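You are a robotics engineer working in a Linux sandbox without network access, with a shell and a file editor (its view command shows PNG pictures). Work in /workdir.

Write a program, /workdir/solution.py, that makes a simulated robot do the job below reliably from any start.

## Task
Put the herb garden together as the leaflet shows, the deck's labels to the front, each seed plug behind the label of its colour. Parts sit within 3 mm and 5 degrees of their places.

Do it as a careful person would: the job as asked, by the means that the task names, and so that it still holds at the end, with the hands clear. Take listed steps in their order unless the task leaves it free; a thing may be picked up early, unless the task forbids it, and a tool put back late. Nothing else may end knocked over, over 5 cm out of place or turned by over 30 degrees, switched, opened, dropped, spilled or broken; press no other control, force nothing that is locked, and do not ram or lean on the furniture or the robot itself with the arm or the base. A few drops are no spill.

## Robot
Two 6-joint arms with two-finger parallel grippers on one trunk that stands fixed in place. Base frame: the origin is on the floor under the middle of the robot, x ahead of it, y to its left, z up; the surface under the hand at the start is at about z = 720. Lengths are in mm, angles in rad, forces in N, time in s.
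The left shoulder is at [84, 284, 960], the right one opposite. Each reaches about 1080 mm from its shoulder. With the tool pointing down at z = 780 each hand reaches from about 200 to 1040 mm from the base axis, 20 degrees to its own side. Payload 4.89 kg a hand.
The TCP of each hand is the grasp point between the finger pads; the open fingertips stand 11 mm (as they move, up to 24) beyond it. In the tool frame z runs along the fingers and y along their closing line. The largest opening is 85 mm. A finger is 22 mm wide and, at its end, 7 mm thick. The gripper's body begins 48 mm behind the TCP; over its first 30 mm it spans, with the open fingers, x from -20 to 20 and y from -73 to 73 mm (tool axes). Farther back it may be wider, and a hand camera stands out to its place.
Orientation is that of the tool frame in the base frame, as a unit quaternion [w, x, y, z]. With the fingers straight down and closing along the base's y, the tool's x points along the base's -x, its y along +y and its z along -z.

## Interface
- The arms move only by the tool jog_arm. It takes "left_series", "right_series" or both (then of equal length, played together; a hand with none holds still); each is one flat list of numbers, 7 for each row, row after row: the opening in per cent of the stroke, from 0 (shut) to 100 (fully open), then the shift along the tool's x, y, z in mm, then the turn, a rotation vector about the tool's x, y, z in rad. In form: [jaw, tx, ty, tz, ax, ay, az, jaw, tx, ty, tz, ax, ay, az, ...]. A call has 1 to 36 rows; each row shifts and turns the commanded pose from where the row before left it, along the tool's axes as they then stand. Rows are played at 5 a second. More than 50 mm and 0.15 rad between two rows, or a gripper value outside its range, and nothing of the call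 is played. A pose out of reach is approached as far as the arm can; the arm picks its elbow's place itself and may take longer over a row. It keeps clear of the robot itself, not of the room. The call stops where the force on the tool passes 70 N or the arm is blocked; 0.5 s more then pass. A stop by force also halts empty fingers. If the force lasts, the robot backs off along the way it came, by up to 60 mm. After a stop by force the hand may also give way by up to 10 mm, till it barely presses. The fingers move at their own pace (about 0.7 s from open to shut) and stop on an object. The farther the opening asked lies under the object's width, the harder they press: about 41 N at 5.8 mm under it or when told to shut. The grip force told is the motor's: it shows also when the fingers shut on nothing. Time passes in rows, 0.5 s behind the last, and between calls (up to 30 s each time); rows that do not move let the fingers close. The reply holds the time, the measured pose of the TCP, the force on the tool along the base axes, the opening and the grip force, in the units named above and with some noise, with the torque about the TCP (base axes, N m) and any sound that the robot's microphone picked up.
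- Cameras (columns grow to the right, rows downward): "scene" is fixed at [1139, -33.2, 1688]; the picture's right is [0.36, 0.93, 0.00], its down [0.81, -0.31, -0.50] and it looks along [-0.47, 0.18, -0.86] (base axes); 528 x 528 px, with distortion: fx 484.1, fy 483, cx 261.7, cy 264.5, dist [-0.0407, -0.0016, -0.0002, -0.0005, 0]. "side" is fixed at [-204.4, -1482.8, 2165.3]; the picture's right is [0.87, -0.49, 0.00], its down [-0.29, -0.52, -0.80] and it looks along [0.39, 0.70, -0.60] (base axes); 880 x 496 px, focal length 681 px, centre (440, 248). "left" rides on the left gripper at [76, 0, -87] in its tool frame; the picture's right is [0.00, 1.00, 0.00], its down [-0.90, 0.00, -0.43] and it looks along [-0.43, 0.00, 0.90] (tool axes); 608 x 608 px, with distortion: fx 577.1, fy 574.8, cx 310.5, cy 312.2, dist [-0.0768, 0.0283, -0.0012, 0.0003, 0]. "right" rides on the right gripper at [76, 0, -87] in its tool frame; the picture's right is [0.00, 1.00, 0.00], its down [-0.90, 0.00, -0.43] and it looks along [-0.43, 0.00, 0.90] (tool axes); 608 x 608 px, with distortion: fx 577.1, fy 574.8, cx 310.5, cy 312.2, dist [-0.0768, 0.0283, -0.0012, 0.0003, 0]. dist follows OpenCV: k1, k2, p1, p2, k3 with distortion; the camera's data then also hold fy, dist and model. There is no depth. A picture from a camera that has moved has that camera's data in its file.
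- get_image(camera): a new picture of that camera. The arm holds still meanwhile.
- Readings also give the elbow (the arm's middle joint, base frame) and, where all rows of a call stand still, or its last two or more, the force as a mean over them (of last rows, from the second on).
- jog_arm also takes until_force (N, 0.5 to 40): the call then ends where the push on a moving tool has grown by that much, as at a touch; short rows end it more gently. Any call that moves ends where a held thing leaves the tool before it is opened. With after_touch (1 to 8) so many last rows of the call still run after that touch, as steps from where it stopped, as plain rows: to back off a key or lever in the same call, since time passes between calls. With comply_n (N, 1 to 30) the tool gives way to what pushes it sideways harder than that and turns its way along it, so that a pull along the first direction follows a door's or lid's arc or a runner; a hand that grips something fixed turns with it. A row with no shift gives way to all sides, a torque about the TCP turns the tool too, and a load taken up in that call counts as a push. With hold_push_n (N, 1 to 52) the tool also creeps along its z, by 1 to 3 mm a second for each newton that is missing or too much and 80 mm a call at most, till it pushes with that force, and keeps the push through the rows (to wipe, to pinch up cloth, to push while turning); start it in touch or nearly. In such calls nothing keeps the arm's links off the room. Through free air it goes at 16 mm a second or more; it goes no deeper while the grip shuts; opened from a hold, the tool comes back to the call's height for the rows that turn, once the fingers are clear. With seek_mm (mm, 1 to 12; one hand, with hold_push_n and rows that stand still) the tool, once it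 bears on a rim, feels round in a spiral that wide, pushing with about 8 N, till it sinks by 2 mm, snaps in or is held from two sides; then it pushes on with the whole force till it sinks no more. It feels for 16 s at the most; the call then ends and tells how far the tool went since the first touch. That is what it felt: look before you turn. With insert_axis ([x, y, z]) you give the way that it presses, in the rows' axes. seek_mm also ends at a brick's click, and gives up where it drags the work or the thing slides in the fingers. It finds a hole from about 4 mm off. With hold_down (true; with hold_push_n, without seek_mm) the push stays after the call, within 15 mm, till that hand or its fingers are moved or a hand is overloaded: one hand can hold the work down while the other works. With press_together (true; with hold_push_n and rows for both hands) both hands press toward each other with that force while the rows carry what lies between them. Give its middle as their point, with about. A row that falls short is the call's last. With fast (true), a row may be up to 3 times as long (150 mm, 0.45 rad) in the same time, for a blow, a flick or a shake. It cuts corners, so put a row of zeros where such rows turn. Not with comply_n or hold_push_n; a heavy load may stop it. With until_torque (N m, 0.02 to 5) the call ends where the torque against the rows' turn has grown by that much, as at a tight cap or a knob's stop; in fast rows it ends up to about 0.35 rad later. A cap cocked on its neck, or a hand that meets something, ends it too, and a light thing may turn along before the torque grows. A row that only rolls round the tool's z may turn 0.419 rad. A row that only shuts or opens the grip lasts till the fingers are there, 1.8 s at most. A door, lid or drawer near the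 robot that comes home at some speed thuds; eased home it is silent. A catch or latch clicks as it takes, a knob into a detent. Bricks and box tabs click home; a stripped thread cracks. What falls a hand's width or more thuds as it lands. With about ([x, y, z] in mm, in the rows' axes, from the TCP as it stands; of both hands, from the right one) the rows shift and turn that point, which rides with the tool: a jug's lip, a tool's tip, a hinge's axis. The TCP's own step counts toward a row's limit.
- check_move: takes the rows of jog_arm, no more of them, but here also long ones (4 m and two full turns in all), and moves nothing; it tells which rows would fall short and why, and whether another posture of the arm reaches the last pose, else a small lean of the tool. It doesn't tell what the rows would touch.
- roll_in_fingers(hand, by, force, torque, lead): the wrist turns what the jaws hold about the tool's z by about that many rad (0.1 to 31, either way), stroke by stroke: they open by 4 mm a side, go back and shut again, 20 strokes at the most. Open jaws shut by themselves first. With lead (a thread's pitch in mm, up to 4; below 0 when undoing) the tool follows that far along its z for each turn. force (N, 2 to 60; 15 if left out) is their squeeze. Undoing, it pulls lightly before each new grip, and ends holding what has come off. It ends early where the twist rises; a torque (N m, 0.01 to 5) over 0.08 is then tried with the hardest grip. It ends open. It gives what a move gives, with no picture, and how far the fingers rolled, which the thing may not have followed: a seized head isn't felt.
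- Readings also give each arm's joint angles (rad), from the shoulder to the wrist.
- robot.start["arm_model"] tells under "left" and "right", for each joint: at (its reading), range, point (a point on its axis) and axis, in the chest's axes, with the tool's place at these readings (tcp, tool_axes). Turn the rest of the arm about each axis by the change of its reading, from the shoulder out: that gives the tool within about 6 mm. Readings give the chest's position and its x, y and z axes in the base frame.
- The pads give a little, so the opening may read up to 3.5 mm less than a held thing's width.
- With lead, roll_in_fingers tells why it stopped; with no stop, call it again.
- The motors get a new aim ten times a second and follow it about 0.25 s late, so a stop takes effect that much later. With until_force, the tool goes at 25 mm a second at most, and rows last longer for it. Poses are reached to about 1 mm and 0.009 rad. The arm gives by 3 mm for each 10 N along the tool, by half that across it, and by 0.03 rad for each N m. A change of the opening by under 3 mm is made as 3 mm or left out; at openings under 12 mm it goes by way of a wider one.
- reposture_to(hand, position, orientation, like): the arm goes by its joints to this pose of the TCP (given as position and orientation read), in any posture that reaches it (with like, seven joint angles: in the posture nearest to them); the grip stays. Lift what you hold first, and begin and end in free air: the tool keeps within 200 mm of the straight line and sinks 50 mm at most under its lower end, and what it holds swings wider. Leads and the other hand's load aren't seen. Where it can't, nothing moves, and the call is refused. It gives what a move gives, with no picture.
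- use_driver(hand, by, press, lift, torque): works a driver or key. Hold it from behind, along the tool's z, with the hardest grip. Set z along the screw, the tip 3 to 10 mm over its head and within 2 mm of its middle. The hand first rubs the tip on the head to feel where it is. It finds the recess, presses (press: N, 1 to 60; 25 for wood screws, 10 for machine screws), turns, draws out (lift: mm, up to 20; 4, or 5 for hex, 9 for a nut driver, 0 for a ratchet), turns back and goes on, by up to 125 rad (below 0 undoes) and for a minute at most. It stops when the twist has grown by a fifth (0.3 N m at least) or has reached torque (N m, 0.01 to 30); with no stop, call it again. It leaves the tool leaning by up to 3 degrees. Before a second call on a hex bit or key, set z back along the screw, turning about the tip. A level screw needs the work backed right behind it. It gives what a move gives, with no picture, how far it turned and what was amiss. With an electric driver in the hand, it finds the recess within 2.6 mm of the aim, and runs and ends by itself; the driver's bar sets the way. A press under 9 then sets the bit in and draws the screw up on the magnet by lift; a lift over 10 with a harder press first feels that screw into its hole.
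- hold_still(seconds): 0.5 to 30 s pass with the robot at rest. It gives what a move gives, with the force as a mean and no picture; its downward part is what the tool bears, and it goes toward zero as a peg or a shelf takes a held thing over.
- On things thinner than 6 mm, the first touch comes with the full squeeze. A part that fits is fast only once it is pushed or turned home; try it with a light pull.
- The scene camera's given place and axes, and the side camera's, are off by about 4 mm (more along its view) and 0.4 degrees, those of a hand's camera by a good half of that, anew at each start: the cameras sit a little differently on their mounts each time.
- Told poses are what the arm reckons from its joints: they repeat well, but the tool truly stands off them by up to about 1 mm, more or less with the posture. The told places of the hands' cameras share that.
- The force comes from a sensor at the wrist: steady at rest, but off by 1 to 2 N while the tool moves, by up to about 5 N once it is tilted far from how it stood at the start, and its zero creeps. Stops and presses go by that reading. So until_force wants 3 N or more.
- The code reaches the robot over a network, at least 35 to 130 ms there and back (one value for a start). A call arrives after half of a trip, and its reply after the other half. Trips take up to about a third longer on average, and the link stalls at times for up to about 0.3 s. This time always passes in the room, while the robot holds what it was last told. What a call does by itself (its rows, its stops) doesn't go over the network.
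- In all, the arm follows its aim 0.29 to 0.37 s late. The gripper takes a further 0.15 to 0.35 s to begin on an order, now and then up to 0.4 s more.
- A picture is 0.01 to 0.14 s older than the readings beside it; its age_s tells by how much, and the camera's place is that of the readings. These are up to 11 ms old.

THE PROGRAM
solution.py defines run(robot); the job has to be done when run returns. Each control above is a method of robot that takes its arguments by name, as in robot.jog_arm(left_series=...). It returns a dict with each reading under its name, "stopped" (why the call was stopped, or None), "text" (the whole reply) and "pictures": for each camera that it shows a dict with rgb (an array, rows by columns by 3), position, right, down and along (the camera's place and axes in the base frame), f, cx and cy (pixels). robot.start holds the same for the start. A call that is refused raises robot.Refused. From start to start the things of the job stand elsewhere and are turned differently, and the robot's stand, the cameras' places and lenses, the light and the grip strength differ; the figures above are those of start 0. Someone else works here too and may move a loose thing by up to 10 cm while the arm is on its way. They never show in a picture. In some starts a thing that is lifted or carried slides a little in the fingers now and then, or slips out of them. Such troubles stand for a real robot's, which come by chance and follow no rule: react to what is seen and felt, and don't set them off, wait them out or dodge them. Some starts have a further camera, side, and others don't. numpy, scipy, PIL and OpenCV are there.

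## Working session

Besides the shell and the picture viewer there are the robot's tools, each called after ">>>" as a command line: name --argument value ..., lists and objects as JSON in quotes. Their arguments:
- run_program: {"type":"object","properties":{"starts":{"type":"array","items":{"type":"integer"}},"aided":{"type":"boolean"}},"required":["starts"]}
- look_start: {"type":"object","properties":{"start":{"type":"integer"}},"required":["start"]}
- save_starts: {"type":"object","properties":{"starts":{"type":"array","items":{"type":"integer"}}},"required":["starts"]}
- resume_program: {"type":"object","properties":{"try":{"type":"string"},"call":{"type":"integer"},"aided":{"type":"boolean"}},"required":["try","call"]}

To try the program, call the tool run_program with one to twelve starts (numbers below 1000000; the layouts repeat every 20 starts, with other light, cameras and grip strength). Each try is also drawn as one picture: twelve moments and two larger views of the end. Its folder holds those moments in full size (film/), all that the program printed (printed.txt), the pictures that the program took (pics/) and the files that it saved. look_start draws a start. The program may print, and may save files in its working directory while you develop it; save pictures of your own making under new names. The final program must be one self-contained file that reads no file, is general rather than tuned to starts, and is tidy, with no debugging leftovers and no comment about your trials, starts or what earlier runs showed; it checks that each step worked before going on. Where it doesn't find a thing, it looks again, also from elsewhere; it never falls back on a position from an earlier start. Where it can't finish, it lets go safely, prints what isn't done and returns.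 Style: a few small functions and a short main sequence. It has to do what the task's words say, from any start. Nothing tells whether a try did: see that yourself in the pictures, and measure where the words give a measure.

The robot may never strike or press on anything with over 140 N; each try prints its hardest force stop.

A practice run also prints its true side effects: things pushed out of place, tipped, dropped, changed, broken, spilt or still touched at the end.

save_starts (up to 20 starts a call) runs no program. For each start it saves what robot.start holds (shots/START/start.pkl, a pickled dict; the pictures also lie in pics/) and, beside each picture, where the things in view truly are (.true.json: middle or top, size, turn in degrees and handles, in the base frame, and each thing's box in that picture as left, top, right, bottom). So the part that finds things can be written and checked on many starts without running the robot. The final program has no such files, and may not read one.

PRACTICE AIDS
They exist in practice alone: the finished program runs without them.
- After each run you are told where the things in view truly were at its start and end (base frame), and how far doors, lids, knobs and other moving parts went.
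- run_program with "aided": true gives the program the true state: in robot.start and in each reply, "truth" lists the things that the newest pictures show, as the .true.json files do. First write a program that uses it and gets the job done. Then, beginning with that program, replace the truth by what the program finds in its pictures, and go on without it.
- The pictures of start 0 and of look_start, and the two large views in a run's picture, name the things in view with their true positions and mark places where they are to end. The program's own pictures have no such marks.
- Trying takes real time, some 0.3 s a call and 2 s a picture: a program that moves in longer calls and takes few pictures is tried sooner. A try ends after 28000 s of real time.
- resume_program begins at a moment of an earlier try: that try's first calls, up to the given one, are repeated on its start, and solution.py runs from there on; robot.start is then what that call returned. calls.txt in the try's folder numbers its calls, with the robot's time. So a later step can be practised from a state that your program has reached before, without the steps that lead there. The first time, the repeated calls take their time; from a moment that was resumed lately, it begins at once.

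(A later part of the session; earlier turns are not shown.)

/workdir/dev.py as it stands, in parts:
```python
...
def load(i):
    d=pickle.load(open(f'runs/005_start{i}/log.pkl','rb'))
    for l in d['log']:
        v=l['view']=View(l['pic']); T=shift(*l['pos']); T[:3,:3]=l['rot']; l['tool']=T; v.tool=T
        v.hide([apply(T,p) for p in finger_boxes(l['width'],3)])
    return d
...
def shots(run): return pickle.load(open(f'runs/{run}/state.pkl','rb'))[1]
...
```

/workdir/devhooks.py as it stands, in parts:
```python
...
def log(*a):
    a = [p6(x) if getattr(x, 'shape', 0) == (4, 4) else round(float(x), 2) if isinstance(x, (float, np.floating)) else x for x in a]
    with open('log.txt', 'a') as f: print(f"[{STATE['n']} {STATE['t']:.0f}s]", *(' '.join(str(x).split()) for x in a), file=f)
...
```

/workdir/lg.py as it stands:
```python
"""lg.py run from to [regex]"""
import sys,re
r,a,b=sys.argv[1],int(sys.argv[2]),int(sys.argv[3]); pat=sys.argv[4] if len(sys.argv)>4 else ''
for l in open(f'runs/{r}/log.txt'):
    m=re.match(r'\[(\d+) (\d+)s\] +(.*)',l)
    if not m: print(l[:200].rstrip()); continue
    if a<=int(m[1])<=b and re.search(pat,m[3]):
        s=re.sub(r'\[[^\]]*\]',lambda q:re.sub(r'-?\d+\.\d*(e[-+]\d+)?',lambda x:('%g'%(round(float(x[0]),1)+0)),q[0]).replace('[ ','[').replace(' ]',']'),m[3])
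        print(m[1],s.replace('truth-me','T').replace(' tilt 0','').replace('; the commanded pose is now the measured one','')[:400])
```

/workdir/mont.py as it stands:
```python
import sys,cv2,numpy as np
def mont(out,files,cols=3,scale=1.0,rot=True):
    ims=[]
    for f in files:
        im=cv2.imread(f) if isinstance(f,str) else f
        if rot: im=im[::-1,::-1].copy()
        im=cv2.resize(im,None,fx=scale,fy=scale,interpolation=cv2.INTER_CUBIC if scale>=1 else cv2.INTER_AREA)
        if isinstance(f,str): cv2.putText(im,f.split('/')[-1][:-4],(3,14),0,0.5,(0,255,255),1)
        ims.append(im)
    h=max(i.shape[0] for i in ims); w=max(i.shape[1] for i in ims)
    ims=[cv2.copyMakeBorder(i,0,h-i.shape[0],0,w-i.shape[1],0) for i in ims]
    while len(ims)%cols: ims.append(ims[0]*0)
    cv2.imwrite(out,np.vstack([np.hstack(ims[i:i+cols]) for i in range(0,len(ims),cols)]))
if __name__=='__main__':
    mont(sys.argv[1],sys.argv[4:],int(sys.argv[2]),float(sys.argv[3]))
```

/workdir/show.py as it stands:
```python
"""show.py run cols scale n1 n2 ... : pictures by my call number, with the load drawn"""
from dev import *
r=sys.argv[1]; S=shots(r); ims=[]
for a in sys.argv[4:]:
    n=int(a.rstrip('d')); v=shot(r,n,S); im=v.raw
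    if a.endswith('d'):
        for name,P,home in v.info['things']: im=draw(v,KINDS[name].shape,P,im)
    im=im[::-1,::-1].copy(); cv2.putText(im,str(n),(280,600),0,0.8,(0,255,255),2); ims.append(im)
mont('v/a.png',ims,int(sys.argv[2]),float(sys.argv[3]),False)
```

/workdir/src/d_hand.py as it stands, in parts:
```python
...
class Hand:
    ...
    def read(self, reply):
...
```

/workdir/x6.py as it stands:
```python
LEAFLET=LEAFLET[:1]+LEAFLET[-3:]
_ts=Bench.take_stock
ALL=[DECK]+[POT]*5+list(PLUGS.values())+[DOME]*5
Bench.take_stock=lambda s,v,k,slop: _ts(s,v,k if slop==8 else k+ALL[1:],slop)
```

>>> run_program --starts '[17,13,18,11,103,112,106,102,105,109,114,100]' --aided true

```text
start 17: the program ran to its end; ended at 249 s after 149 calls; force stops 0; side effects: none; picture: runs/022_start17/film.png
truly, at the start (base frame, mm): herb garden tank middle [698.0, 8.0, 755.0], turned -88.0 degrees; planting deck middle [599.0, 436.0, 733.0], turned 177.0 degrees; net pot middle [461.0, 212.0, 745.0], turned -118.0 degrees; green seed plug middle [653.0, -216.0, 742.0], turned -159.0 degrees; grow dome middle [809.0, -216.0, 736.0], turned -161.0 degrees; net pot middle [840.0, 91.0, 745.0], turned -73.0 degrees; purple seed plug middle [748.0, -259.0, 742.0], turned -59.0 degrees; grow dome middle [769.0, -336.0, 736.0], turned -106.0 degrees; net pot middle [795.0, 351.0, 745.0], turned 69.0 degrees; yellow seed plug middle [461.0, -201.0, 742.0], turned -125.0 degrees; grow dome middle [779.0, -518.0, 736.0], turned -94.0 degrees; net pot middle [680.0, 299.0, 745.0], turned -16.0 degrees; orange seed plug middle [587.0, -290.0, 742.0], turned -108.0 degrees; grow dome middle [471.0, -343.0, 736.0], turned 77.0 degrees; net pot middle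 [816.0, -53.0, 745.0], turned 39.0 degrees; blue seed plug middle [676.0, -353.0, 742.0], turned -94.0 degrees
truly, at the end (base frame, mm): herb garden tank middle [701.0, 5.0, 755.0], turned -87.0 degrees; planting deck middle [701.0, 5.0, 796.0], turned -87.0 degrees; net pot middle [461.0, 212.0, 745.0], turned -118.0 degrees; green seed plug middle [653.0, -216.0, 742.0], turned -159.0 degrees; grow dome middle [809.0, -216.0, 736.0], turned -161.0 degrees; net pot middle [840.0, 91.0, 745.0], turned -73.0 degrees; purple seed plug middle [748.0, -259.0, 742.0], turned -59.0 degrees; grow dome middle [769.0, -336.0, 736.0], turned -106.0 degrees; net pot middle [795.0, 351.0, 745.0], turned 69.0 degrees; yellow seed plug middle [461.0, -201.0, 742.0], turned -125.0 degrees; grow dome middle [779.0, -518.0, 736.0], turned -94.0 degrees; net pot middle [680.0, 299.0, 745.0], turned -16.0 degrees; orange seed plug middle [587.0, -290.0, 742.0], turned -108.0 degrees; grow dome middle [471.0, -343.0, 736.0], turned 77.0 degrees; net pot middle [816.0, -53.0, 745.0], turned 39.0 degrees; blue seed plug middle [676.0, -353.0, 742.0], turned -94.0 degrees
The herb garden is put together.

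start 13: the program ran to its end; ended at 513 s after 259 calls; force stops 0; side effects: none; picture: runs/022_start13/film.png
truly, at the start (base frame, mm): herb garden tank middle [535.0, 77.0, 755.0], turned -90.0 degrees; planting deck middle [566.0, 496.0, 733.0], turned -2.0 degrees; net pot middle [673.0, 158.0, 745.0], turned -32.0 degrees; green seed plug middle [397.0, -49.0, 742.0], turned 87.0 degrees; grow dome middle [454.0, -338.0, 736.0], turned 140.0 degrees; net pot middle [466.0, 385.0, 745.0], turned -154.0 degrees; purple seed plug middle [622.0, -156.0, 742.0], turned 33.0 degrees; grow dome middle [594.0, -403.0, 736.0], turned -120.0 degrees; net pot middle [371.0, 262.0, 745.0], turned 150.0 degrees; yellow seed plug middle [547.0, -148.0, 742.0], turned -61.0 degrees; grow dome middle [362.0, -205.0, 736.0], turned -123.0 degrees; net pot middle [442.0, 179.0, 745.0], turned -38.0 degrees; orange seed plug middle [470.0, -206.0, 742.0], turned -86.0 degrees; grow dome middle [436.0, -480.0, 736.0], turned -53.0 degrees; net pot middle [459.0, 611.0, 745.0], turned 57.0 degrees; blue seed plug middle [397.0, -113.0, 742.0], turned -66.0 degrees
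truly, at the end (base frame, mm): herb garden tank middle [538.0, 76.0, 755.0], turned -91.0 degrees; planting deck middle [538.0, 76.0, 796.0], turned -91.0 degrees; net pot middle [673.0, 158.0, 745.0], turned -32.0 degrees; green seed plug middle [330.0, -76.0, 732.0], turned -82.0 degrees; grow dome middle [454.0, -338.0, 736.0], turned 140.0 degrees; net pot middle [466.0, 385.0, 745.0], turned -154.0 degrees; purple seed plug middle [622.0, -156.0, 742.0], turned 33.0 degrees; grow dome middle [594.0, -403.0, 736.0], turned -120.0 degrees; net pot middle [347.0, 261.0, 745.0], turned 148.0 degrees; yellow seed plug middle [547.0, -148.0, 742.0], turned -61.0 degrees; grow dome middle [362.0, -205.0, 736.0], turned -123.0 degrees; net pot middle [471.0, 194.0, 747.0], turned -69.0 degrees; orange seed plug middle [470.0, -206.0, 742.0], turned -86.0 degrees; grow dome middle [436.0, -480.0, 736.0], turned -53.0 degrees; net pot middle [459.0, 611.0, 745.0], turned 57.0 degrees; blue seed plug middle [397.0, -113.0, 742.0], turned -66.0 degrees
Trouble: the left hand did not get to its goal (stopped in row 8 (left hand): the held thing left the tool; the commanded pose is now the measured one)
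Trouble: no lamp is to be seen
Trouble: no lamp is to be seen
Trouble: no lamp is to be seen
Trouble: no lamp is to be seen
Trouble: no lamp is to be seen
Not fitted: lamp

start 18: the program ran to its end; ended at 383 s after 223 calls; force stops 0; side effects: none; picture: runs/022_start18/film.png
truly, at the start (base frame, mm): herb garden tank middle [677.0, 121.0, 755.0], turned -91.0 degrees; planting deck middle [700.0, 539.0, 733.0], turned 0.0 degrees; net pot middle [460.0, 159.0, 745.0], turned -101.0 degrees; green seed plug middle [644.0, -98.0, 742.0], turned -83.0 degrees; grow dome middle [823.0, -142.0, 736.0], turned -70.0 degrees; net pot middle [521.0, 357.0, 745.0], turned -95.0 degrees; purple seed plug middle [723.0, -143.0, 742.0], turned -93.0 degrees; grow dome middle [488.0, -74.0, 736.0], turned 138.0 degrees; net pot middle [669.0, 632.0, 745.0], turned -5.0 degrees; yellow seed plug middle [612.0, -157.0, 742.0], turned -87.0 degrees; grow dome middle [816.0, -34.0, 736.0], turned 161.0 degrees; net pot middle [815.0, 227.0, 745.0], turned 126.0 degrees; orange seed plug middle [476.0, -1.0, 742.0], turned 16.0 degrees; grow dome middle [453.0, -149.0, 736.0], turned -144.0 degrees; net pot middle [601.0, 415.0, 745.0], turned 118.0 degrees; blue seed plug middle [750.0, -194.0, 742.0], turned -113.0 degrees
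truly, at the end (base frame, mm): herb garden tank middle [678.0, 120.0, 755.0], turned -91.0 degrees; planting deck middle [678.0, 120.0, 796.0], turned -91.0 degrees; net pot middle [460.0, 159.0, 745.0], turned -101.0 degrees; green seed plug middle [644.0, -98.0, 742.0], turned -83.0 degrees; grow dome middle [823.0, -142.0, 736.0], turned -70.0 degrees; net pot middle [521.0, 357.0, 745.0], turned -95.0 degrees; purple seed plug middle [723.0, -143.0, 742.0], turned -93.0 degrees; grow dome middle [488.0, -74.0, 736.0], turned 138.0 degrees; net pot middle [669.0, 632.0, 745.0], turned -5.0 degrees; yellow seed plug middle [612.0, -157.0, 742.0], turned -87.0 degrees; grow dome middle [816.0, -34.0, 736.0], turned 161.0 degrees; net pot middle [815.0, 227.0, 745.0], turned 126.0 degrees; orange seed plug middle [476.0, -1.0, 742.0], turned 16.0 degrees; grow dome middle [453.0, -149.0, 736.0], turned -144.0 degrees; net pot middle [601.0, 415.0, 745.0], turned 118.0 degrees; blue seed plug middle [750.0, -194.0, 742.0], turned -113.0 degrees
Trouble: there is no room to take the lamp
Trouble: there is no room to take the lamp
Trouble: there is no room to take the lamp
Trouble: there is no room to take the lamp
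Trouble: there is no room to take the lamp
Trouble: there is no room to take the lamp
Not fitted: lamp

start 11: the program ran to its end; ended at 386 s after 221 calls; force stops 0; side effects: none; picture: runs/022_start11/film.png
truly, at the start (base frame, mm): herb garden tank middle [542.0, 32.0, 755.0], turned -88.0 degrees; planting deck middle [569.0, 487.0, 733.0], turned 6.0 degrees; net pot middle [347.0, 68.0, 745.0], turned -151.0 degrees; green seed plug middle [564.0, -234.0, 742.0], turned -103.0 degrees; grow dome middle [334.0, -252.0, 736.0], turned 123.0 degrees; net pot middle [572.0, 294.0, 745.0], turned -85.0 degrees; purple seed plug middle [665.0, -101.0, 742.0], turned 20.0 degrees; grow dome middle [467.0, -368.0, 736.0], turned -19.0 degrees; net pot middle [354.0, 143.0, 745.0], turned 119.0 degrees; yellow seed plug middle [444.0, -305.0, 742.0], turned -74.0 degrees; grow dome middle [337.0, -6.0, 736.0], turned -22.0 degrees; net pot middle [259.0, 185.0, 745.0], turned 150.0 degrees; orange seed plug middle [375.0, -104.0, 742.0], turned -73.0 degrees; grow dome middle [652.0, -236.0, 736.0], turned 174.0 degrees; net pot middle [512.0, 347.0, 745.0], turned -178.0 degrees; blue seed plug middle [404.0, -197.0, 742.0], turned -76.0 degrees
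truly, at the end (base frame, mm): herb garden tank middle [543.0, 31.0, 755.0], turned -88.0 degrees; planting deck middle [544.0, 31.0, 796.0], turned -88.0 degrees; net pot middle [347.0, 68.0, 745.0], turned -151.0 degrees; green seed plug middle [564.0, -234.0, 742.0], turned -103.0 degrees; grow dome middle [334.0, -252.0, 736.0], turned 123.0 degrees; net pot middle [572.0, 294.0, 745.0], turned -85.0 degrees; purple seed plug middle [665.0, -101.0, 742.0], turned 20.0 degrees; grow dome middle [467.0, -368.0, 736.0], turned -19.0 degrees; net pot middle [354.0, 143.0, 745.0], turned 119.0 degrees; yellow seed plug middle [444.0, -305.0, 742.0], turned -74.0 degrees; grow dome middle [337.0, -6.0, 736.0], turned -22.0 degrees; net pot middle [259.0, 185.0, 745.0], turned 150.0 degrees; orange seed plug middle [375.0, -104.0, 742.0], turned -73.0 degrees; grow dome middle [652.0, -236.0, 736.0], turned 174.0 degrees; net pot middle [512.0, 347.0, 745.0], turned -178.0 degrees; blue seed plug middle [404.0, -197.0, 742.0], turned -76.0 degrees
Trouble: there is no room to take the lamp
Trouble: there is no room to take the lamp
Trouble: there is no room to take the lamp
Trouble: there is no room to take the lamp
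Trouble: there is no room to take the lamp
Trouble: there is no room to take the lamp
Not fitted: lamp

start 103: the program ran to its end; ended at 287 s after 165 calls; force stops 0; side effects: none; picture: runs/022_start103/film.png
truly, at the start (base frame, mm): herb garden tank middle [704.0, -26.0, 755.0], turned -87.0 degrees; planting deck middle [629.0, 435.0, 733.0], turned 7.0 degrees; net pot middle [613.0, 293.0, 745.0], turned -8.0 degrees; green seed plug middle [740.0, -265.0, 742.0], turned -88.0 degrees; grow dome middle [696.0, -409.0, 736.0], turned -45.0 degrees; net pot middle [843.0, 141.0, 745.0], turned 3.0 degrees; purple seed plug middle [814.0, -260.0, 742.0], turned -68.0 degrees; grow dome middle [614.0, -432.0, 736.0], turned 168.0 degrees; net pot middle [488.0, 36.0, 745.0], turned -91.0 degrees; yellow seed plug middle [492.0, -237.0, 742.0], turned -108.0 degrees; grow dome middle [469.0, -490.0, 736.0], turned 10.0 degrees; net pot middle [498.0, 191.0, 745.0], turned 81.0 degrees; orange seed plug middle [505.0, -156.0, 742.0], turned -64.0 degrees; grow dome middle [497.0, -321.0, 736.0], turned -135.0 degrees; net pot middle [637.0, 201.0, 745.0], turned -52.0 degrees; blue seed plug middle [564.0, -334.0, 742.0], turned -70.0 degrees
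truly, at the end (base frame, mm): herb garden tank middle [706.0, -27.0, 755.0], turned -87.0 degrees; planting deck middle [707.0, -28.0, 796.0], turned -87.0 degrees; net pot middle [613.0, 293.0, 745.0], turned -8.0 degrees; green seed plug middle [740.0, -265.0, 742.0], turned -88.0 degrees; grow dome middle [696.0, -409.0, 736.0], turned -45.0 degrees; net pot middle [843.0, 141.0, 745.0], turned 3.0 degrees; purple seed plug middle [814.0, -260.0, 742.0], turned -68.0 degrees; grow dome middle [614.0, -432.0, 736.0], turned 168.0 degrees; net pot middle [488.0, 36.0, 745.0], turned -91.0 degrees; yellow seed plug middle [492.0, -237.0, 742.0], turned -108.0 degrees; grow dome middle [469.0, -490.0, 736.0], turned 10.0 degrees; net pot middle [498.0, 191.0, 745.0], turned 81.0 degrees; orange seed plug middle [505.0, -156.0, 742.0], turned -64.0 degrees; grow dome middle [497.0, -321.0, 736.0], turned -135.0 degrees; net pot middle [637.0, 201.0, 745.0], turned -52.0 degrees; blue seed plug middle [564.0, -334.0, 742.0], turned -70.0 degrees
The herb garden is put together.

start 112: the program ran to its end; ended at 252 s after 151 calls; force stops 0; side effects: none; picture: runs/022_start112/film.png
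truly, at the start (base frame, mm): herb garden tank middle [634.0, 130.0, 755.0], turned 107.0 degrees; planting deck middle [460.0, 597.0, 733.0], turned -174.0 degrees; net pot middle [346.0, 121.0, 745.0], turned 57.0 degrees; green seed plug middle [551.0, -103.0, 742.0], turned -103.0 degrees; grow dome middle [516.0, -221.0, 736.0], turned -97.0 degrees; net pot middle [318.0, 379.0, 745.0], turned 170.0 degrees; purple seed plug middle [622.0, -94.0, 742.0], turned 134.0 degrees; grow dome middle [674.0, -289.0, 736.0], turned -179.0 degrees; net pot middle [531.0, 366.0, 745.0], turned -13.0 degrees; yellow seed plug middle [376.0, -41.0, 742.0], turned -91.0 degrees; grow dome middle [628.0, -159.0, 736.0], turned -133.0 degrees; net pot middle [560.0, 437.0, 745.0], turned -14.0 degrees; orange seed plug middle [440.0, -97.0, 742.0], turned 40.0 degrees; grow dome middle [298.0, -155.0, 736.0], turned 19.0 degrees; net pot middle [431.0, 362.0, 745.0], turned -145.0 degrees; blue seed plug middle [553.0, -150.0, 742.0], turned -88.0 degrees
truly, at the end (base frame, mm): herb garden tank middle [632.0, 131.0, 755.0], turned 106.0 degrees; planting deck middle [631.0, 131.0, 796.0], turned 106.0 degrees; net pot middle [346.0, 121.0, 745.0], turned 57.0 degrees; green seed plug middle [551.0, -103.0, 742.0], turned -103.0 degrees; grow dome middle [516.0, -221.0, 736.0], turned -97.0 degrees; net pot middle [318.0, 379.0, 745.0], turned 170.0 degrees; purple seed plug middle [622.0, -94.0, 742.0], turned 134.0 degrees; grow dome middle [674.0, -289.0, 736.0], turned -179.0 degrees; net pot middle [531.0, 366.0, 745.0], turned -13.0 degrees; yellow seed plug middle [376.0, -41.0, 742.0], turned -91.0 degrees; grow dome middle [628.0, -159.0, 736.0], turned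 -133.0 degrees; net pot middle [560.0, 437.0, 745.0], turned -14.0 degrees; orange seed plug middle [440.0, -97.0, 742.0], turned 40.0 degrees; grow dome middle [298.0, -155.0, 736.0], turned 19.0 degrees; net pot middle [431.0, 362.0, 745.0], turned -145.0 degrees; blue seed plug middle [553.0, -150.0, 742.0], turned -88.0 degrees
The herb garden is put together.

start 106: the program ran to its end; ended at 395 s after 225 calls; force stops 0; side effects: none; picture: runs/022_start106/film.png
truly, at the start (base frame, mm): herb garden tank middle [618.0, 20.0, 755.0], turned -89.0 degrees; planting deck middle [626.0, 461.0, 733.0], turned -10.0 degrees; net pot middle [469.0, 286.0, 745.0], turned -105.0 degrees; green seed plug middle [563.0, -195.0, 742.0], turned -97.0 degrees; grow dome middle [677.0, -358.0, 736.0], turned -124.0 degrees; net pot middle [414.0, 204.0, 745.0], turned 125.0 degrees; purple seed plug middle [719.0, -172.0, 742.0], turned -78.0 degrees; grow dome middle [444.0, -169.0, 736.0], turned -95.0 degrees; net pot middle [745.0, 31.0, 745.0], turned 71.0 degrees; yellow seed plug middle [388.0, -126.0, 742.0], turned 46.0 degrees; grow dome middle [455.0, 22.0, 736.0], turned -178.0 degrees; net pot middle [593.0, 292.0, 745.0], turned -114.0 degrees; orange seed plug middle [535.0, -242.0, 742.0], turned 142.0 degrees; grow dome middle [602.0, -435.0, 736.0], turned 2.0 degrees; net pot middle [684.0, 289.0, 745.0], turned -125.0 degrees; blue seed plug middle [653.0, -212.0, 742.0], turned -71.0 degrees
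truly, at the end (base frame, mm): herb garden tank middle [618.0, 20.0, 755.0], turned -90.0 degrees; planting deck middle [619.0, 19.0, 796.0], turned -90.0 degrees; net pot middle [469.0, 286.0, 745.0], turned -105.0 degrees; green seed plug middle [563.0, -195.0, 742.0], turned -97.0 degrees; grow dome middle [677.0, -358.0, 736.0], turned -124.0 degrees; net pot middle [414.0, 204.0, 745.0], turned 125.0 degrees; purple seed plug middle [719.0, -172.0, 742.0], turned -78.0 degrees; grow dome middle [444.0, -169.0, 736.0], turned -95.0 degrees; net pot middle [745.0, 31.0, 745.0], turned 71.0 degrees; yellow seed plug middle [388.0, -126.0, 742.0], turned 46.0 degrees; grow dome middle [455.0, 22.0, 736.0], turned -178.0 degrees; net pot middle [593.0, 292.0, 745.0], turned -114.0 degrees; orange seed plug middle [535.0, -242.0, 742.0], turned 142.0 degrees; grow dome middle [602.0, -435.0, 736.0], turned 2.0 degrees; net pot middle [684.0, 289.0, 745.0], turned -125.0 degrees; blue seed plug middle [653.0, -212.0, 742.0], turned -71.0 degrees
Trouble: there is no room to take the lamp
Trouble: there is no room to take the lamp
Trouble: there is no room to take the lamp
Trouble: there is no room to take the lamp
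Trouble: there is no room to take the lamp
Trouble: there is no room to take the lamp
Not fitted: lamp

start 102: the program ran to its end; ended at 251 s after 146 calls; force stops 0; side effects: none; picture: runs/022_start102/film.png
truly, at the start (base frame, mm): herb garden tank middle [491.0, -29.0, 755.0], turned -92.0 degrees; planting deck middle [519.0, 434.0, 733.0], turned 171.0 degrees; net pot middle [402.0, 201.0, 745.0], turned -126.0 degrees; green seed plug middle [398.0, -118.0, 742.0], turned -99.0 degrees; grow dome middle [326.0, -318.0, 736.0], turned -119.0 degrees; net pot middle [613.0, -44.0, 745.0], turned -58.0 degrees; purple seed plug middle [542.0, -282.0, 742.0], turned -6.0 degrees; grow dome middle [618.0, -446.0, 736.0], turned 109.0 degrees; net pot middle [385.0, 283.0, 745.0], turned 103.0 degrees; yellow seed plug middle [484.0, -343.0, 742.0], turned -93.0 degrees; grow dome middle [426.0, -381.0, 736.0], turned 48.0 degrees; net pot middle [475.0, 213.0, 745.0], turned 31.0 degrees; orange seed plug middle [429.0, -246.0, 742.0], turned -9.0 degrees; grow dome middle [460.0, -561.0, 736.0], turned -5.0 degrees; net pot middle [560.0, 248.0, 745.0], turned 58.0 degrees; blue seed plug middle [455.0, -294.0, 742.0], turned 106.0 degrees
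truly, at the end (base frame, mm): herb garden tank middle [492.0, -30.0, 755.0], turned -92.0 degrees; planting deck middle [492.0, -31.0, 796.0], turned -92.0 degrees; net pot middle [402.0, 201.0, 745.0], turned -126.0 degrees; green seed plug middle [398.0, -118.0, 742.0], turned -99.0 degrees; grow dome middle [326.0, -318.0, 736.0], turned -119.0 degrees; net pot middle [613.0, -44.0, 745.0], turned -58.0 degrees; purple seed plug middle [542.0, -282.0, 742.0], turned -6.0 degrees; grow dome middle [618.0, -446.0, 736.0], turned 109.0 degrees; net pot middle [385.0, 283.0, 745.0], turned 103.0 degrees; yellow seed plug middle [484.0, -343.0, 742.0], turned -93.0 degrees; grow dome middle [426.0, -381.0, 736.0], turned 48.0 degrees; net pot middle [475.0, 213.0, 745.0], turned 31.0 degrees; orange seed plug middle [429.0, -246.0, 742.0], turned -9.0 degrees; grow dome middle [460.0, -561.0, 736.0], turned -5.0 degrees; net pot middle [560.0, 248.0, 745.0], turned 58.0 degrees; blue seed plug middle [455.0, -294.0, 742.0], turned 106.0 degrees
The herb garden is put together.

start 105: the program ran to its end; ended at 259 s after 159 calls; force stops 0; side effects: none; picture: runs/022_start105/film.png
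truly, at the start (base frame, mm): herb garden tank middle [574.0, 89.0, 755.0], turned -88.0 degrees; planting deck middle [577.0, 480.0, 733.0], turned 5.0 degrees; net pot middle [346.0, 115.0, 745.0], turned -28.0 degrees; green seed plug middle [596.0, -156.0, 742.0], turned -69.0 degrees; grow dome middle [315.0, -302.0, 736.0], turned -95.0 degrees; net pot middle [362.0, 192.0, 745.0], turned 74.0 degrees; purple seed plug middle [679.0, -188.0, 742.0], turned 0.0 degrees; grow dome middle [399.0, -127.0, 736.0], turned -149.0 degrees; net pot middle [692.0, 616.0, 745.0], turned 130.0 degrees; yellow seed plug middle [463.0, -209.0, 742.0], turned -120.0 degrees; grow dome middle [708.0, 14.0, 736.0], turned 103.0 degrees; net pot middle [718.0, 233.0, 745.0], turned -174.0 degrees; orange seed plug middle [494.0, -132.0, 742.0], turned -108.0 degrees; grow dome middle [393.0, -358.0, 736.0], turned 129.0 degrees; net pot middle [284.0, 258.0, 745.0], turned -71.0 degrees; blue seed plug middle [634.0, -234.0, 742.0], turned -85.0 degrees
truly, at the end (base frame, mm): herb garden tank middle [575.0, 88.0, 755.0], turned -88.0 degrees; planting deck middle [575.0, 87.0, 796.0], turned -88.0 degrees; net pot middle [346.0, 115.0, 745.0], turned -28.0 degrees; green seed plug middle [596.0, -156.0, 742.0], turned -69.0 degrees; grow dome middle [315.0, -302.0, 736.0], turned -95.0 degrees; net pot middle [362.0, 192.0, 745.0], turned 74.0 degrees; purple seed plug middle [679.0, -188.0, 742.0], turned 0.0 degrees; grow dome middle [399.0, -127.0, 736.0], turned -149.0 degrees; net pot middle [692.0, 616.0, 745.0], turned 130.0 degrees; yellow seed plug middle [463.0, -209.0, 742.0], turned -120.0 degrees; grow dome middle [708.0, 14.0, 736.0], turned 103.0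 degrees; net pot middle [718.0, 233.0, 745.0], turned -174.0 degrees; orange seed plug middle [494.0, -132.0, 742.0], turned -108.0 degrees; grow dome middle [393.0, -358.0, 736.0], turned 129.0 degrees; net pot middle [284.0, 258.0, 745.0], turned -71.0 degrees; blue seed plug middle [634.0, -234.0, 742.0], turned -85.0 degrees
The herb garden is put together.

start 109: the program ran to its end; ended at 260 s after 146 calls; force stops 0; side effects: none; picture: runs/022_start109/film.png
truly, at the start (base frame, mm): herb garden tank middle [748.0, 15.0, 755.0], turned -88.0 degrees; planting deck middle [749.0, 432.0, 733.0], turned 173.0 degrees; net pot middle [628.0, 247.0, 745.0], turned -13.0 degrees; green seed plug middle [710.0, -241.0, 742.0], turned -39.0 degrees; grow dome middle [833.0, -332.0, 736.0], turned 80.0 degrees; net pot middle [505.0, 84.0, 745.0], turned 11.0 degrees; purple seed plug middle [885.0, -201.0, 742.0], turned 43.0 degrees; grow dome middle [863.0, -417.0, 736.0], turned 57.0 degrees; net pot middle [866.0, 33.0, 745.0], turned -121.0 degrees; yellow seed plug middle [525.0, -233.0, 742.0], turned -109.0 degrees; grow dome middle [720.0, -407.0, 736.0], turned 35.0 degrees; net pot middle [775.0, 308.0, 745.0], turned -138.0 degrees; orange seed plug middle [639.0, -301.0, 742.0], turned -106.0 degrees; grow dome middle [871.0, -123.0, 736.0], turned -179.0 degrees; net pot middle [470.0, 160.0, 745.0], turned -111.0 degrees; blue seed plug middle [707.0, -326.0, 742.0], turned -99.0 degrees
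truly, at the end (base frame, mm): herb garden tank middle [750.0, 13.0, 755.0], turned -88.0 degrees; planting deck middle [750.0, 12.0, 796.0], turned -88.0 degrees; net pot middle [628.0, 247.0, 745.0], turned -13.0 degrees; green seed plug middle [710.0, -241.0, 742.0], turned -39.0 degrees; grow dome middle [833.0, -332.0, 736.0], turned 80.0 degrees; net pot middle [505.0, 84.0, 745.0], turned 11.0 degrees; purple seed plug middle [885.0, -201.0, 742.0], turned 43.0 degrees; grow dome middle [863.0, -417.0, 736.0], turned 57.0 degrees; net pot middle [866.0, 33.0, 745.0], turned -121.0 degrees; yellow seed plug middle [525.0, -233.0, 742.0], turned -109.0 degrees; grow dome middle [720.0, -407.0, 736.0], turned 35.0 degrees; net pot middle [775.0, 308.0, 745.0], turned -138.0 degrees; orange seed plug middle [639.0, -301.0, 742.0], turned -106.0 degrees; grow dome middle [871.0, -123.0, 736.0], turned -179.0 degrees; net pot middle [470.0, 160.0, 745.0], turned -111.0 degrees; blue seed plug middle [707.0, -326.0, 742.0], turned -99.0 degrees
The herb garden is put together.

start 114: the program ran to its end; ended at 251 s after 147 calls; force stops 0; side effects: none; picture: runs/022_start114/film.png
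truly, at the start (base frame, mm): herb garden tank middle [623.0, 153.0, 755.0], turned -92.0 degrees; planting deck middle [642.0, 611.0, 733.0], turned -162.0 degrees; net pot middle [734.0, 265.0, 745.0], turned -62.0 degrees; green seed plug middle [684.0, -88.0, 742.0], turned -57.0 degrees; grow dome middle [748.0, -387.0, 736.0], turned -135.0 degrees; net pot middle [465.0, 332.0, 745.0], turned -153.0 degrees; purple seed plug middle [783.0, -60.0, 742.0], turned -163.0 degrees; grow dome middle [771.0, -171.0, 736.0], turned 54.0 degrees; net pot middle [544.0, 478.0, 745.0], turned -54.0 degrees; yellow seed plug middle [435.0, -118.0, 742.0], turned -93.0 degrees; grow dome middle [374.0, -16.0, 736.0], turned 79.0 degrees; net pot middle [374.0, 301.0, 745.0], turned 179.0 degrees; orange seed plug middle [574.0, -94.0, 742.0], turned -98.0 degrees; grow dome middle [640.0, -221.0, 736.0], turned -40.0 degrees; net pot middle [745.0, 151.0, 745.0], turned 40.0 degrees; blue seed plug middle [630.0, -85.0, 742.0], turned -73.0 degrees
truly, at the end (base frame, mm): herb garden tank middle [625.0, 152.0, 755.0], turned -92.0 degrees; planting deck middle [625.0, 152.0, 796.0], turned -92.0 degrees; net pot middle [734.0, 265.0, 745.0], turned -62.0 degrees; green seed plug middle [684.0, -88.0, 742.0], turned -57.0 degrees; grow dome middle [748.0, -387.0, 736.0], turned -135.0 degrees; net pot middle [465.0, 332.0, 745.0], turned -153.0 degrees; purple seed plug middle [783.0, -60.0, 742.0], turned -163.0 degrees; grow dome middle [771.0, -171.0, 736.0], turned 54.0 degrees; net pot middle [544.0, 478.0, 745.0], turned -54.0 degrees; yellow seed plug middle [435.0, -118.0, 742.0], turned -93.0 degrees; grow dome middle [374.0, -16.0, 736.0], turned 79.0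 degrees; net pot middle [374.0, 301.0, 745.0], turned 179.0 degrees; orange seed plug middle [574.0, -94.0, 742.0], turned -98.0 degrees; grow dome middle [640.0, -221.0, 736.0], turned -40.0 degrees; net pot middle [745.0, 151.0, 745.0], turned 40.0 degrees; blue seed plug middle [630.0, -85.0, 742.0], turned -73.0 degrees
The herb garden is put together.

start 100: the program ran to its end; ended at 343 s after 191 calls; force stops 0; side effects: none; picture: runs/022_start100/film.png
truly, at the start (base frame, mm): herb garden tank middle [677.0, 182.0, 755.0], turned -92.0 degrees; planting deck middle [700.0, 589.0, 733.0], turned 0.0 degrees; net pot middle [786.0, 108.0, 745.0], turned -152.0 degrees; green seed plug middle [676.0, -46.0, 742.0], turned -15.0 degrees; grow dome middle [489.0, -106.0, 736.0], turned 158.0 degrees; net pot middle [431.0, 213.0, 745.0], turned -80.0 degrees; purple seed plug middle [839.0, -57.0, 742.0], turned 26.0 degrees; grow dome middle [683.0, -200.0, 736.0], turned -106.0 degrees; net pot middle [828.0, 350.0, 745.0], turned 173.0 degrees; yellow seed plug middle [558.0, -111.0, 742.0], turned 51.0 degrees; grow dome middle [596.0, -249.0, 736.0], turned -147.0 degrees; net pot middle [532.0, 701.0, 745.0], turned -141.0 degrees; orange seed plug middle [550.0, -6.0, 742.0], turned -52.0 degrees; grow dome middle [798.0, -178.0, 736.0], turned 93.0 degrees; net pot middle [797.0, 248.0, 745.0], turned -80.0 degrees; blue seed plug middle [791.0, -109.0, 742.0], turned 38.0 degrees
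truly, at the end (base frame, mm): herb garden tank middle [681.0, 181.0, 755.0], turned -93.0 degrees; planting deck middle [681.0, 180.0, 796.0], turned -93.0 degrees; net pot middle [786.0, 108.0, 745.0], turned -152.0 degrees; green seed plug middle [676.0, -46.0, 742.0], turned -15.0 degrees; grow dome middle [489.0, -106.0, 736.0], turned 158.0 degrees; net pot middle [431.0, 213.0, 745.0], turned -80.0 degrees; purple seed plug middle [839.0, -57.0, 742.0], turned 26.0 degrees; grow dome middle [683.0, -200.0, 736.0], turned -106.0 degrees; net pot middle [828.0, 350.0, 745.0], turned 173.0 degrees; yellow seed plug middle [558.0, -111.0, 742.0], turned 51.0 degrees; grow dome middle [596.0, -249.0, 736.0], turned -147.0 degrees; net pot middle [532.0, 701.0, 745.0], turned -141.0 degrees; orange seed plug middle [550.0, -6.0, 742.0], turned -52.0 degrees; grow dome middle [798.0, -178.0, 736.0], turned 93.0 degrees; net pot middle [797.0, 248.0, 745.0], turned -80.0 degrees; blue seed plug middle [791.0, -109.0, 742.0], turned 38.0 degrees
Trouble: the left hand did not get to its goal (stopped in row 5 (left hand): the held thing left the tool; the commanded pose is now the measured one)
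The herb garden is put together.
```

```bash
cd /workdir; for d in runs/022_*; do echo "== $d $(python3 lg.py ${d#runs/} 0 999 '^insert' | awk '{print $6,$7}' | tr '\n' ' ') $(python3 lg.py ${d#runs/} 0 999 'CAUGHT|SEEK|AFTERBAD|EXAMINE|left the' | cut -c1-40| tr '\n' ';')"; done; cat runs/022_*/log.txt | grep -B1 " insert" | grep " line" | sed 's/.*line \[ *//' | awk '{printf "%.1f ", sqrt($1*$1+$2*$2)}'; echo; python3 lg.py 022_start17 55 150 'line|insert|lead' | cut -c1-110
```

```text
== runs/022_start100 -0.7] 6.1 0.3] 16.0 -0.1] 16.0 0.7] 50.2  140 TROUBLE the left hand did not get to;
== runs/022_start102 0.4] 5.9 0.5] 16.1 0.5] 16.1 0.6] 50.0  
== runs/022_start103 -1.9] 6.0 -0.5] 16.1 0.4] 16.1 -0.7] 49.9  
== runs/022_start105 0.3] 5.9 1] 16.1 0.2] 16.1 -0.1] 49.9  
== runs/022_start106 -0.1] 5.9 -0.4] 15.7 0.1] 15.7  
== runs/022_start109 -1.2] 6.0 -0.1] 16.1 -0.1] 16.1 -1.1] 49.9  
== runs/022_start11 -0.5] 6.0 0.3] 16.0 0] 16.0  
== runs/022_start112 1] 6.0 0.3] 15.9 0.5] 15.9 0.3] 50.0  
== runs/022_start114 1.9] 6.0 1] 16.0 1] 16.0 0.7] 50.0  
== runs/022_start13 0.5] 6.1 2.1] 15.5 0.6] 15.5  135 TROUBLE the left hand did not get to;
== runs/022_start17 -0.5] 5.9 -0.1] 16.1 0] 16.1 -1.1] 50.0  
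== runs/022_start18 1.2] 6.1 1.6] 16.0 1.9] 16.0  
0.6 0.4 0.5 0.3 0.1 0.3 0.5 0.4 0.4 0.2 0.3 0.5 0.4 0.5 0.2 0.3 0.5 0.3 0.3 0.8 0.5 0.6 0.2 0.4 0.3 0.8 0.7 0.2 0.2 0.2 0.3 0.6 
60 lead (-3, -3, 84, 7, 2) [0.1 0.1 -0.3 0.2 0 0.2] [-0.1 0.7 -0.8] [-0.1 -0.1 0]
62 lead (-3, -3, 75, 7, 2) [-0.7 0.1 -0.3 -0.3 0.1 -0.2] [0.5 0.6 -0.9] [-0.1 0 0]
64 lead (-3, -3, 66, 7, 2) [0.3 -0.1 -0.6 0.3 0 -0.2] [0 0.6 -1] [-0.1 -0.1 0]
66 lead (1.5, -3, 66, 7, 2) [-1.5 0.1 0.4 -0.1 -0.1 0.4] [-0.7 5.6 0.9] [-0.1 -0.1 0]
68 lead (1.8, -3, 66.5, 7, 0) [0.6 0.4 0.3 -0.1 0 0] [-0.6 4.5 -1.5] [0.1 0.1 -0.2]
70 lead (1.5, 2.3, 66.5, 7, 0) [1 1.2 0.1 -0.4 0.1 0.4] [-4 3.6 -0.4] [0 0.1 -0.2]
72 lead (1.5, 2.8, 65, 0, 0) [0.9 0.2 -0.1 0 0.1 0] [-4.4 0.8 0.1] [0 0.1 -0.2]
73 insert True [2.7 -2.5 -0.5] 5.9
93 line [0.8 -0.5 6.8 -0.4 0.4 -0.1]
94 line [-0.1 0.2 4.7 -0.4 0.4 -0.1]
95 insert True [-1.3 0.3 -0.1] 16.1
116 line [0.6 0 6.4 -0.1 0.2 0]
117 line [-0.4 -0.2 5.4 -0.1 0.2 0]
118 line [-0.2 0.1 3.6 -0.1 0.2 0]
119 insert True [-0.2 0.6 0] 16.1
142 line [0 -0.2 7.1 0.1 0.2 0]
143 insert True [0.3 0 -1.1] 50.0
```

```bash
cd /workdir && python3 - <<'EOF'
from dev import *
S=shots('022_start13'); ns=list(S); print(ns[-12:])
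EOF
python3 lg.py 022_start13 125 160 | cut -c1-120 | head -12; grep -B3 "left the tool" runs/022_start13/calls_full.txt | cut -c1-220; python3 show.py 022_start13 2 0.8 $(python3 -c "
import pickle; S=pickle.load(open('runs/022_start13/state.pkl','rb'))[1]; print(*list(S)[-3:-1])")
```

```text
[229, 231, 236, 238, 240, 242, 244, 247, 249, 251, 253, 255]
125 after 1.85
125 SNAP post
127 see lamp [0.7 0.8 0] 1.0 
127 PICK lamp left [312.9 37.5 720] [0 0 1] 1.34 [-85.5 0 0]
131 see lamp [0.3 -0.8 0] 1.0 
134 hold [-0.4 0.7 -0.5 -0.1 -0.8 0.3] 1.0 50.0 
135 TROUBLE the left hand did not get to its goal (stopped in row 8 (left hand): the held thing left the tool)
159 detect tank [0.6] [1]
159 detect lamp [] []
159 detect stand [0.9] [1]
159 posts [0 71 0.1 148]
159 detect pot [1 1 1 0.9 0.7] [1 1 1 1 -1]
132 jog_arm {'left_series': 3} None | clock: 228.1 ; position: [312.7, 37.7, 744.4] ; wrist_force: [0.4, -0.3, -0.5] ; mean force: [-0.04, 0.18, 0.32] ; torque: [0.04, 0.04, 0.01] ; width: 50.0 ; grasp_force: 28.5
133 jog_arm {'left_series': 6} None | clock: 230.1 ; position: [312.8, 37.6, 804.2] ; wrist_force: [0.3, 0.5, -3.3] ; mean force: [0.06, 0.26, -2.97] ; torque: [-0.07, 0.03, 0.0] ; width: 50.0 ; grasp_force: 27.6
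134 get_image {'camera': 'left'} None | 
135 jog_arm {'left_series': 12} stopped in row 8 (left hand): the held thing left the tool; the commanded pose is now the measured one | clock: 232.6 ; position: [441.4, 177.1, 1005.3] ; wrist_force: [0.2, 0.1, -0.4] ; t
```

View /workdir/v/a.png

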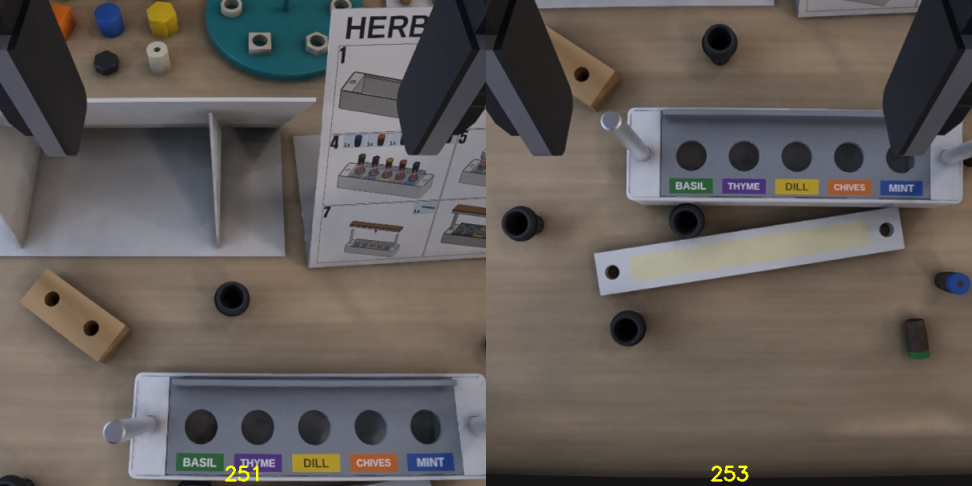

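```bash
cd /workdir && cat > sl.py <<'EOF'
import glob,re,sys,collections
N=collections.Counter()
for d in sorted(sum((glob.glob('runs/'+p+'*') for p in sys.argv[1:]),[])):
    try: L=open(d+'/log.txt').read().splitlines()
    except: continue
    out=[];k=None;i=0
    for l in L:
        m=re.search(r'PICK (?:\w+ )?(deck|pot|plug|dome|post|lamp)',l)
        if m: k=m[1]; i+=1; j=0; N[k]+=1
        m=re.search(r'\] hold \[ *(\S+) +(\S+) +(\S+) +(\S+) +(\S+) +(\S+) *\] (\S+)',l)
        if m:
            j+=1
            if float(m[3])>3 and float(m[7])>.7: out.append(f'#{i}{k}/{j}:{float(m[3]):.0f}')
        if 'left the tool' in l or 'slipped' in l: out.append(f'#{i}{k}/{j+1}:OUT')
        if 'no longer' in l: out.append(f'#{i}mv')
    if out: print(d[5:],i,*out)
print(N)
EOF
python3 sl.py 016 017 019 020 022
```

```text
016_start0 20 #7pot/1:10
016_start6 22 #4pot/2:6 #21lamp/2:OUT
017_start12 20 #10mv #19post/1:11
017_start2 20 #4mv
017_start4 18 #14dome/2:OUT #16mv
017_start5 20 #17mv
019_start0 15 #12mv
019_start1 13 #11mv
019_start10 20 #2mv
019_start11 21 #1deck/1:OUT #3deck/2:9 #18dome/2:6
019_start4 32 #8deck/2:3 #9deck/1:5
019_start7 12 #7mv
019_start9 19 #7plug/3:4 #7plug/5:6
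020_start13 18 #1deck/2:6 #18mv
020_start15 20 #8mv
020_start19 19 #8mv #16dome/2:OUT #17mv #18mv #19mv
020_start2 23 #1deck/1:OUT #15plug/1:OUT #20mv #21mv #22mv #23mv
022_start100 5 #4lamp/1:OUT
022_start105 4 #4lamp/3:6
022_start11 3 #1deck/2:7
022_start13 4 #4lamp/2:OUT
Counter({'pot': 169, 'plug': 147, 'dome': 135, 'post': 83, 'deck': 47, 'lamp': 30})
```

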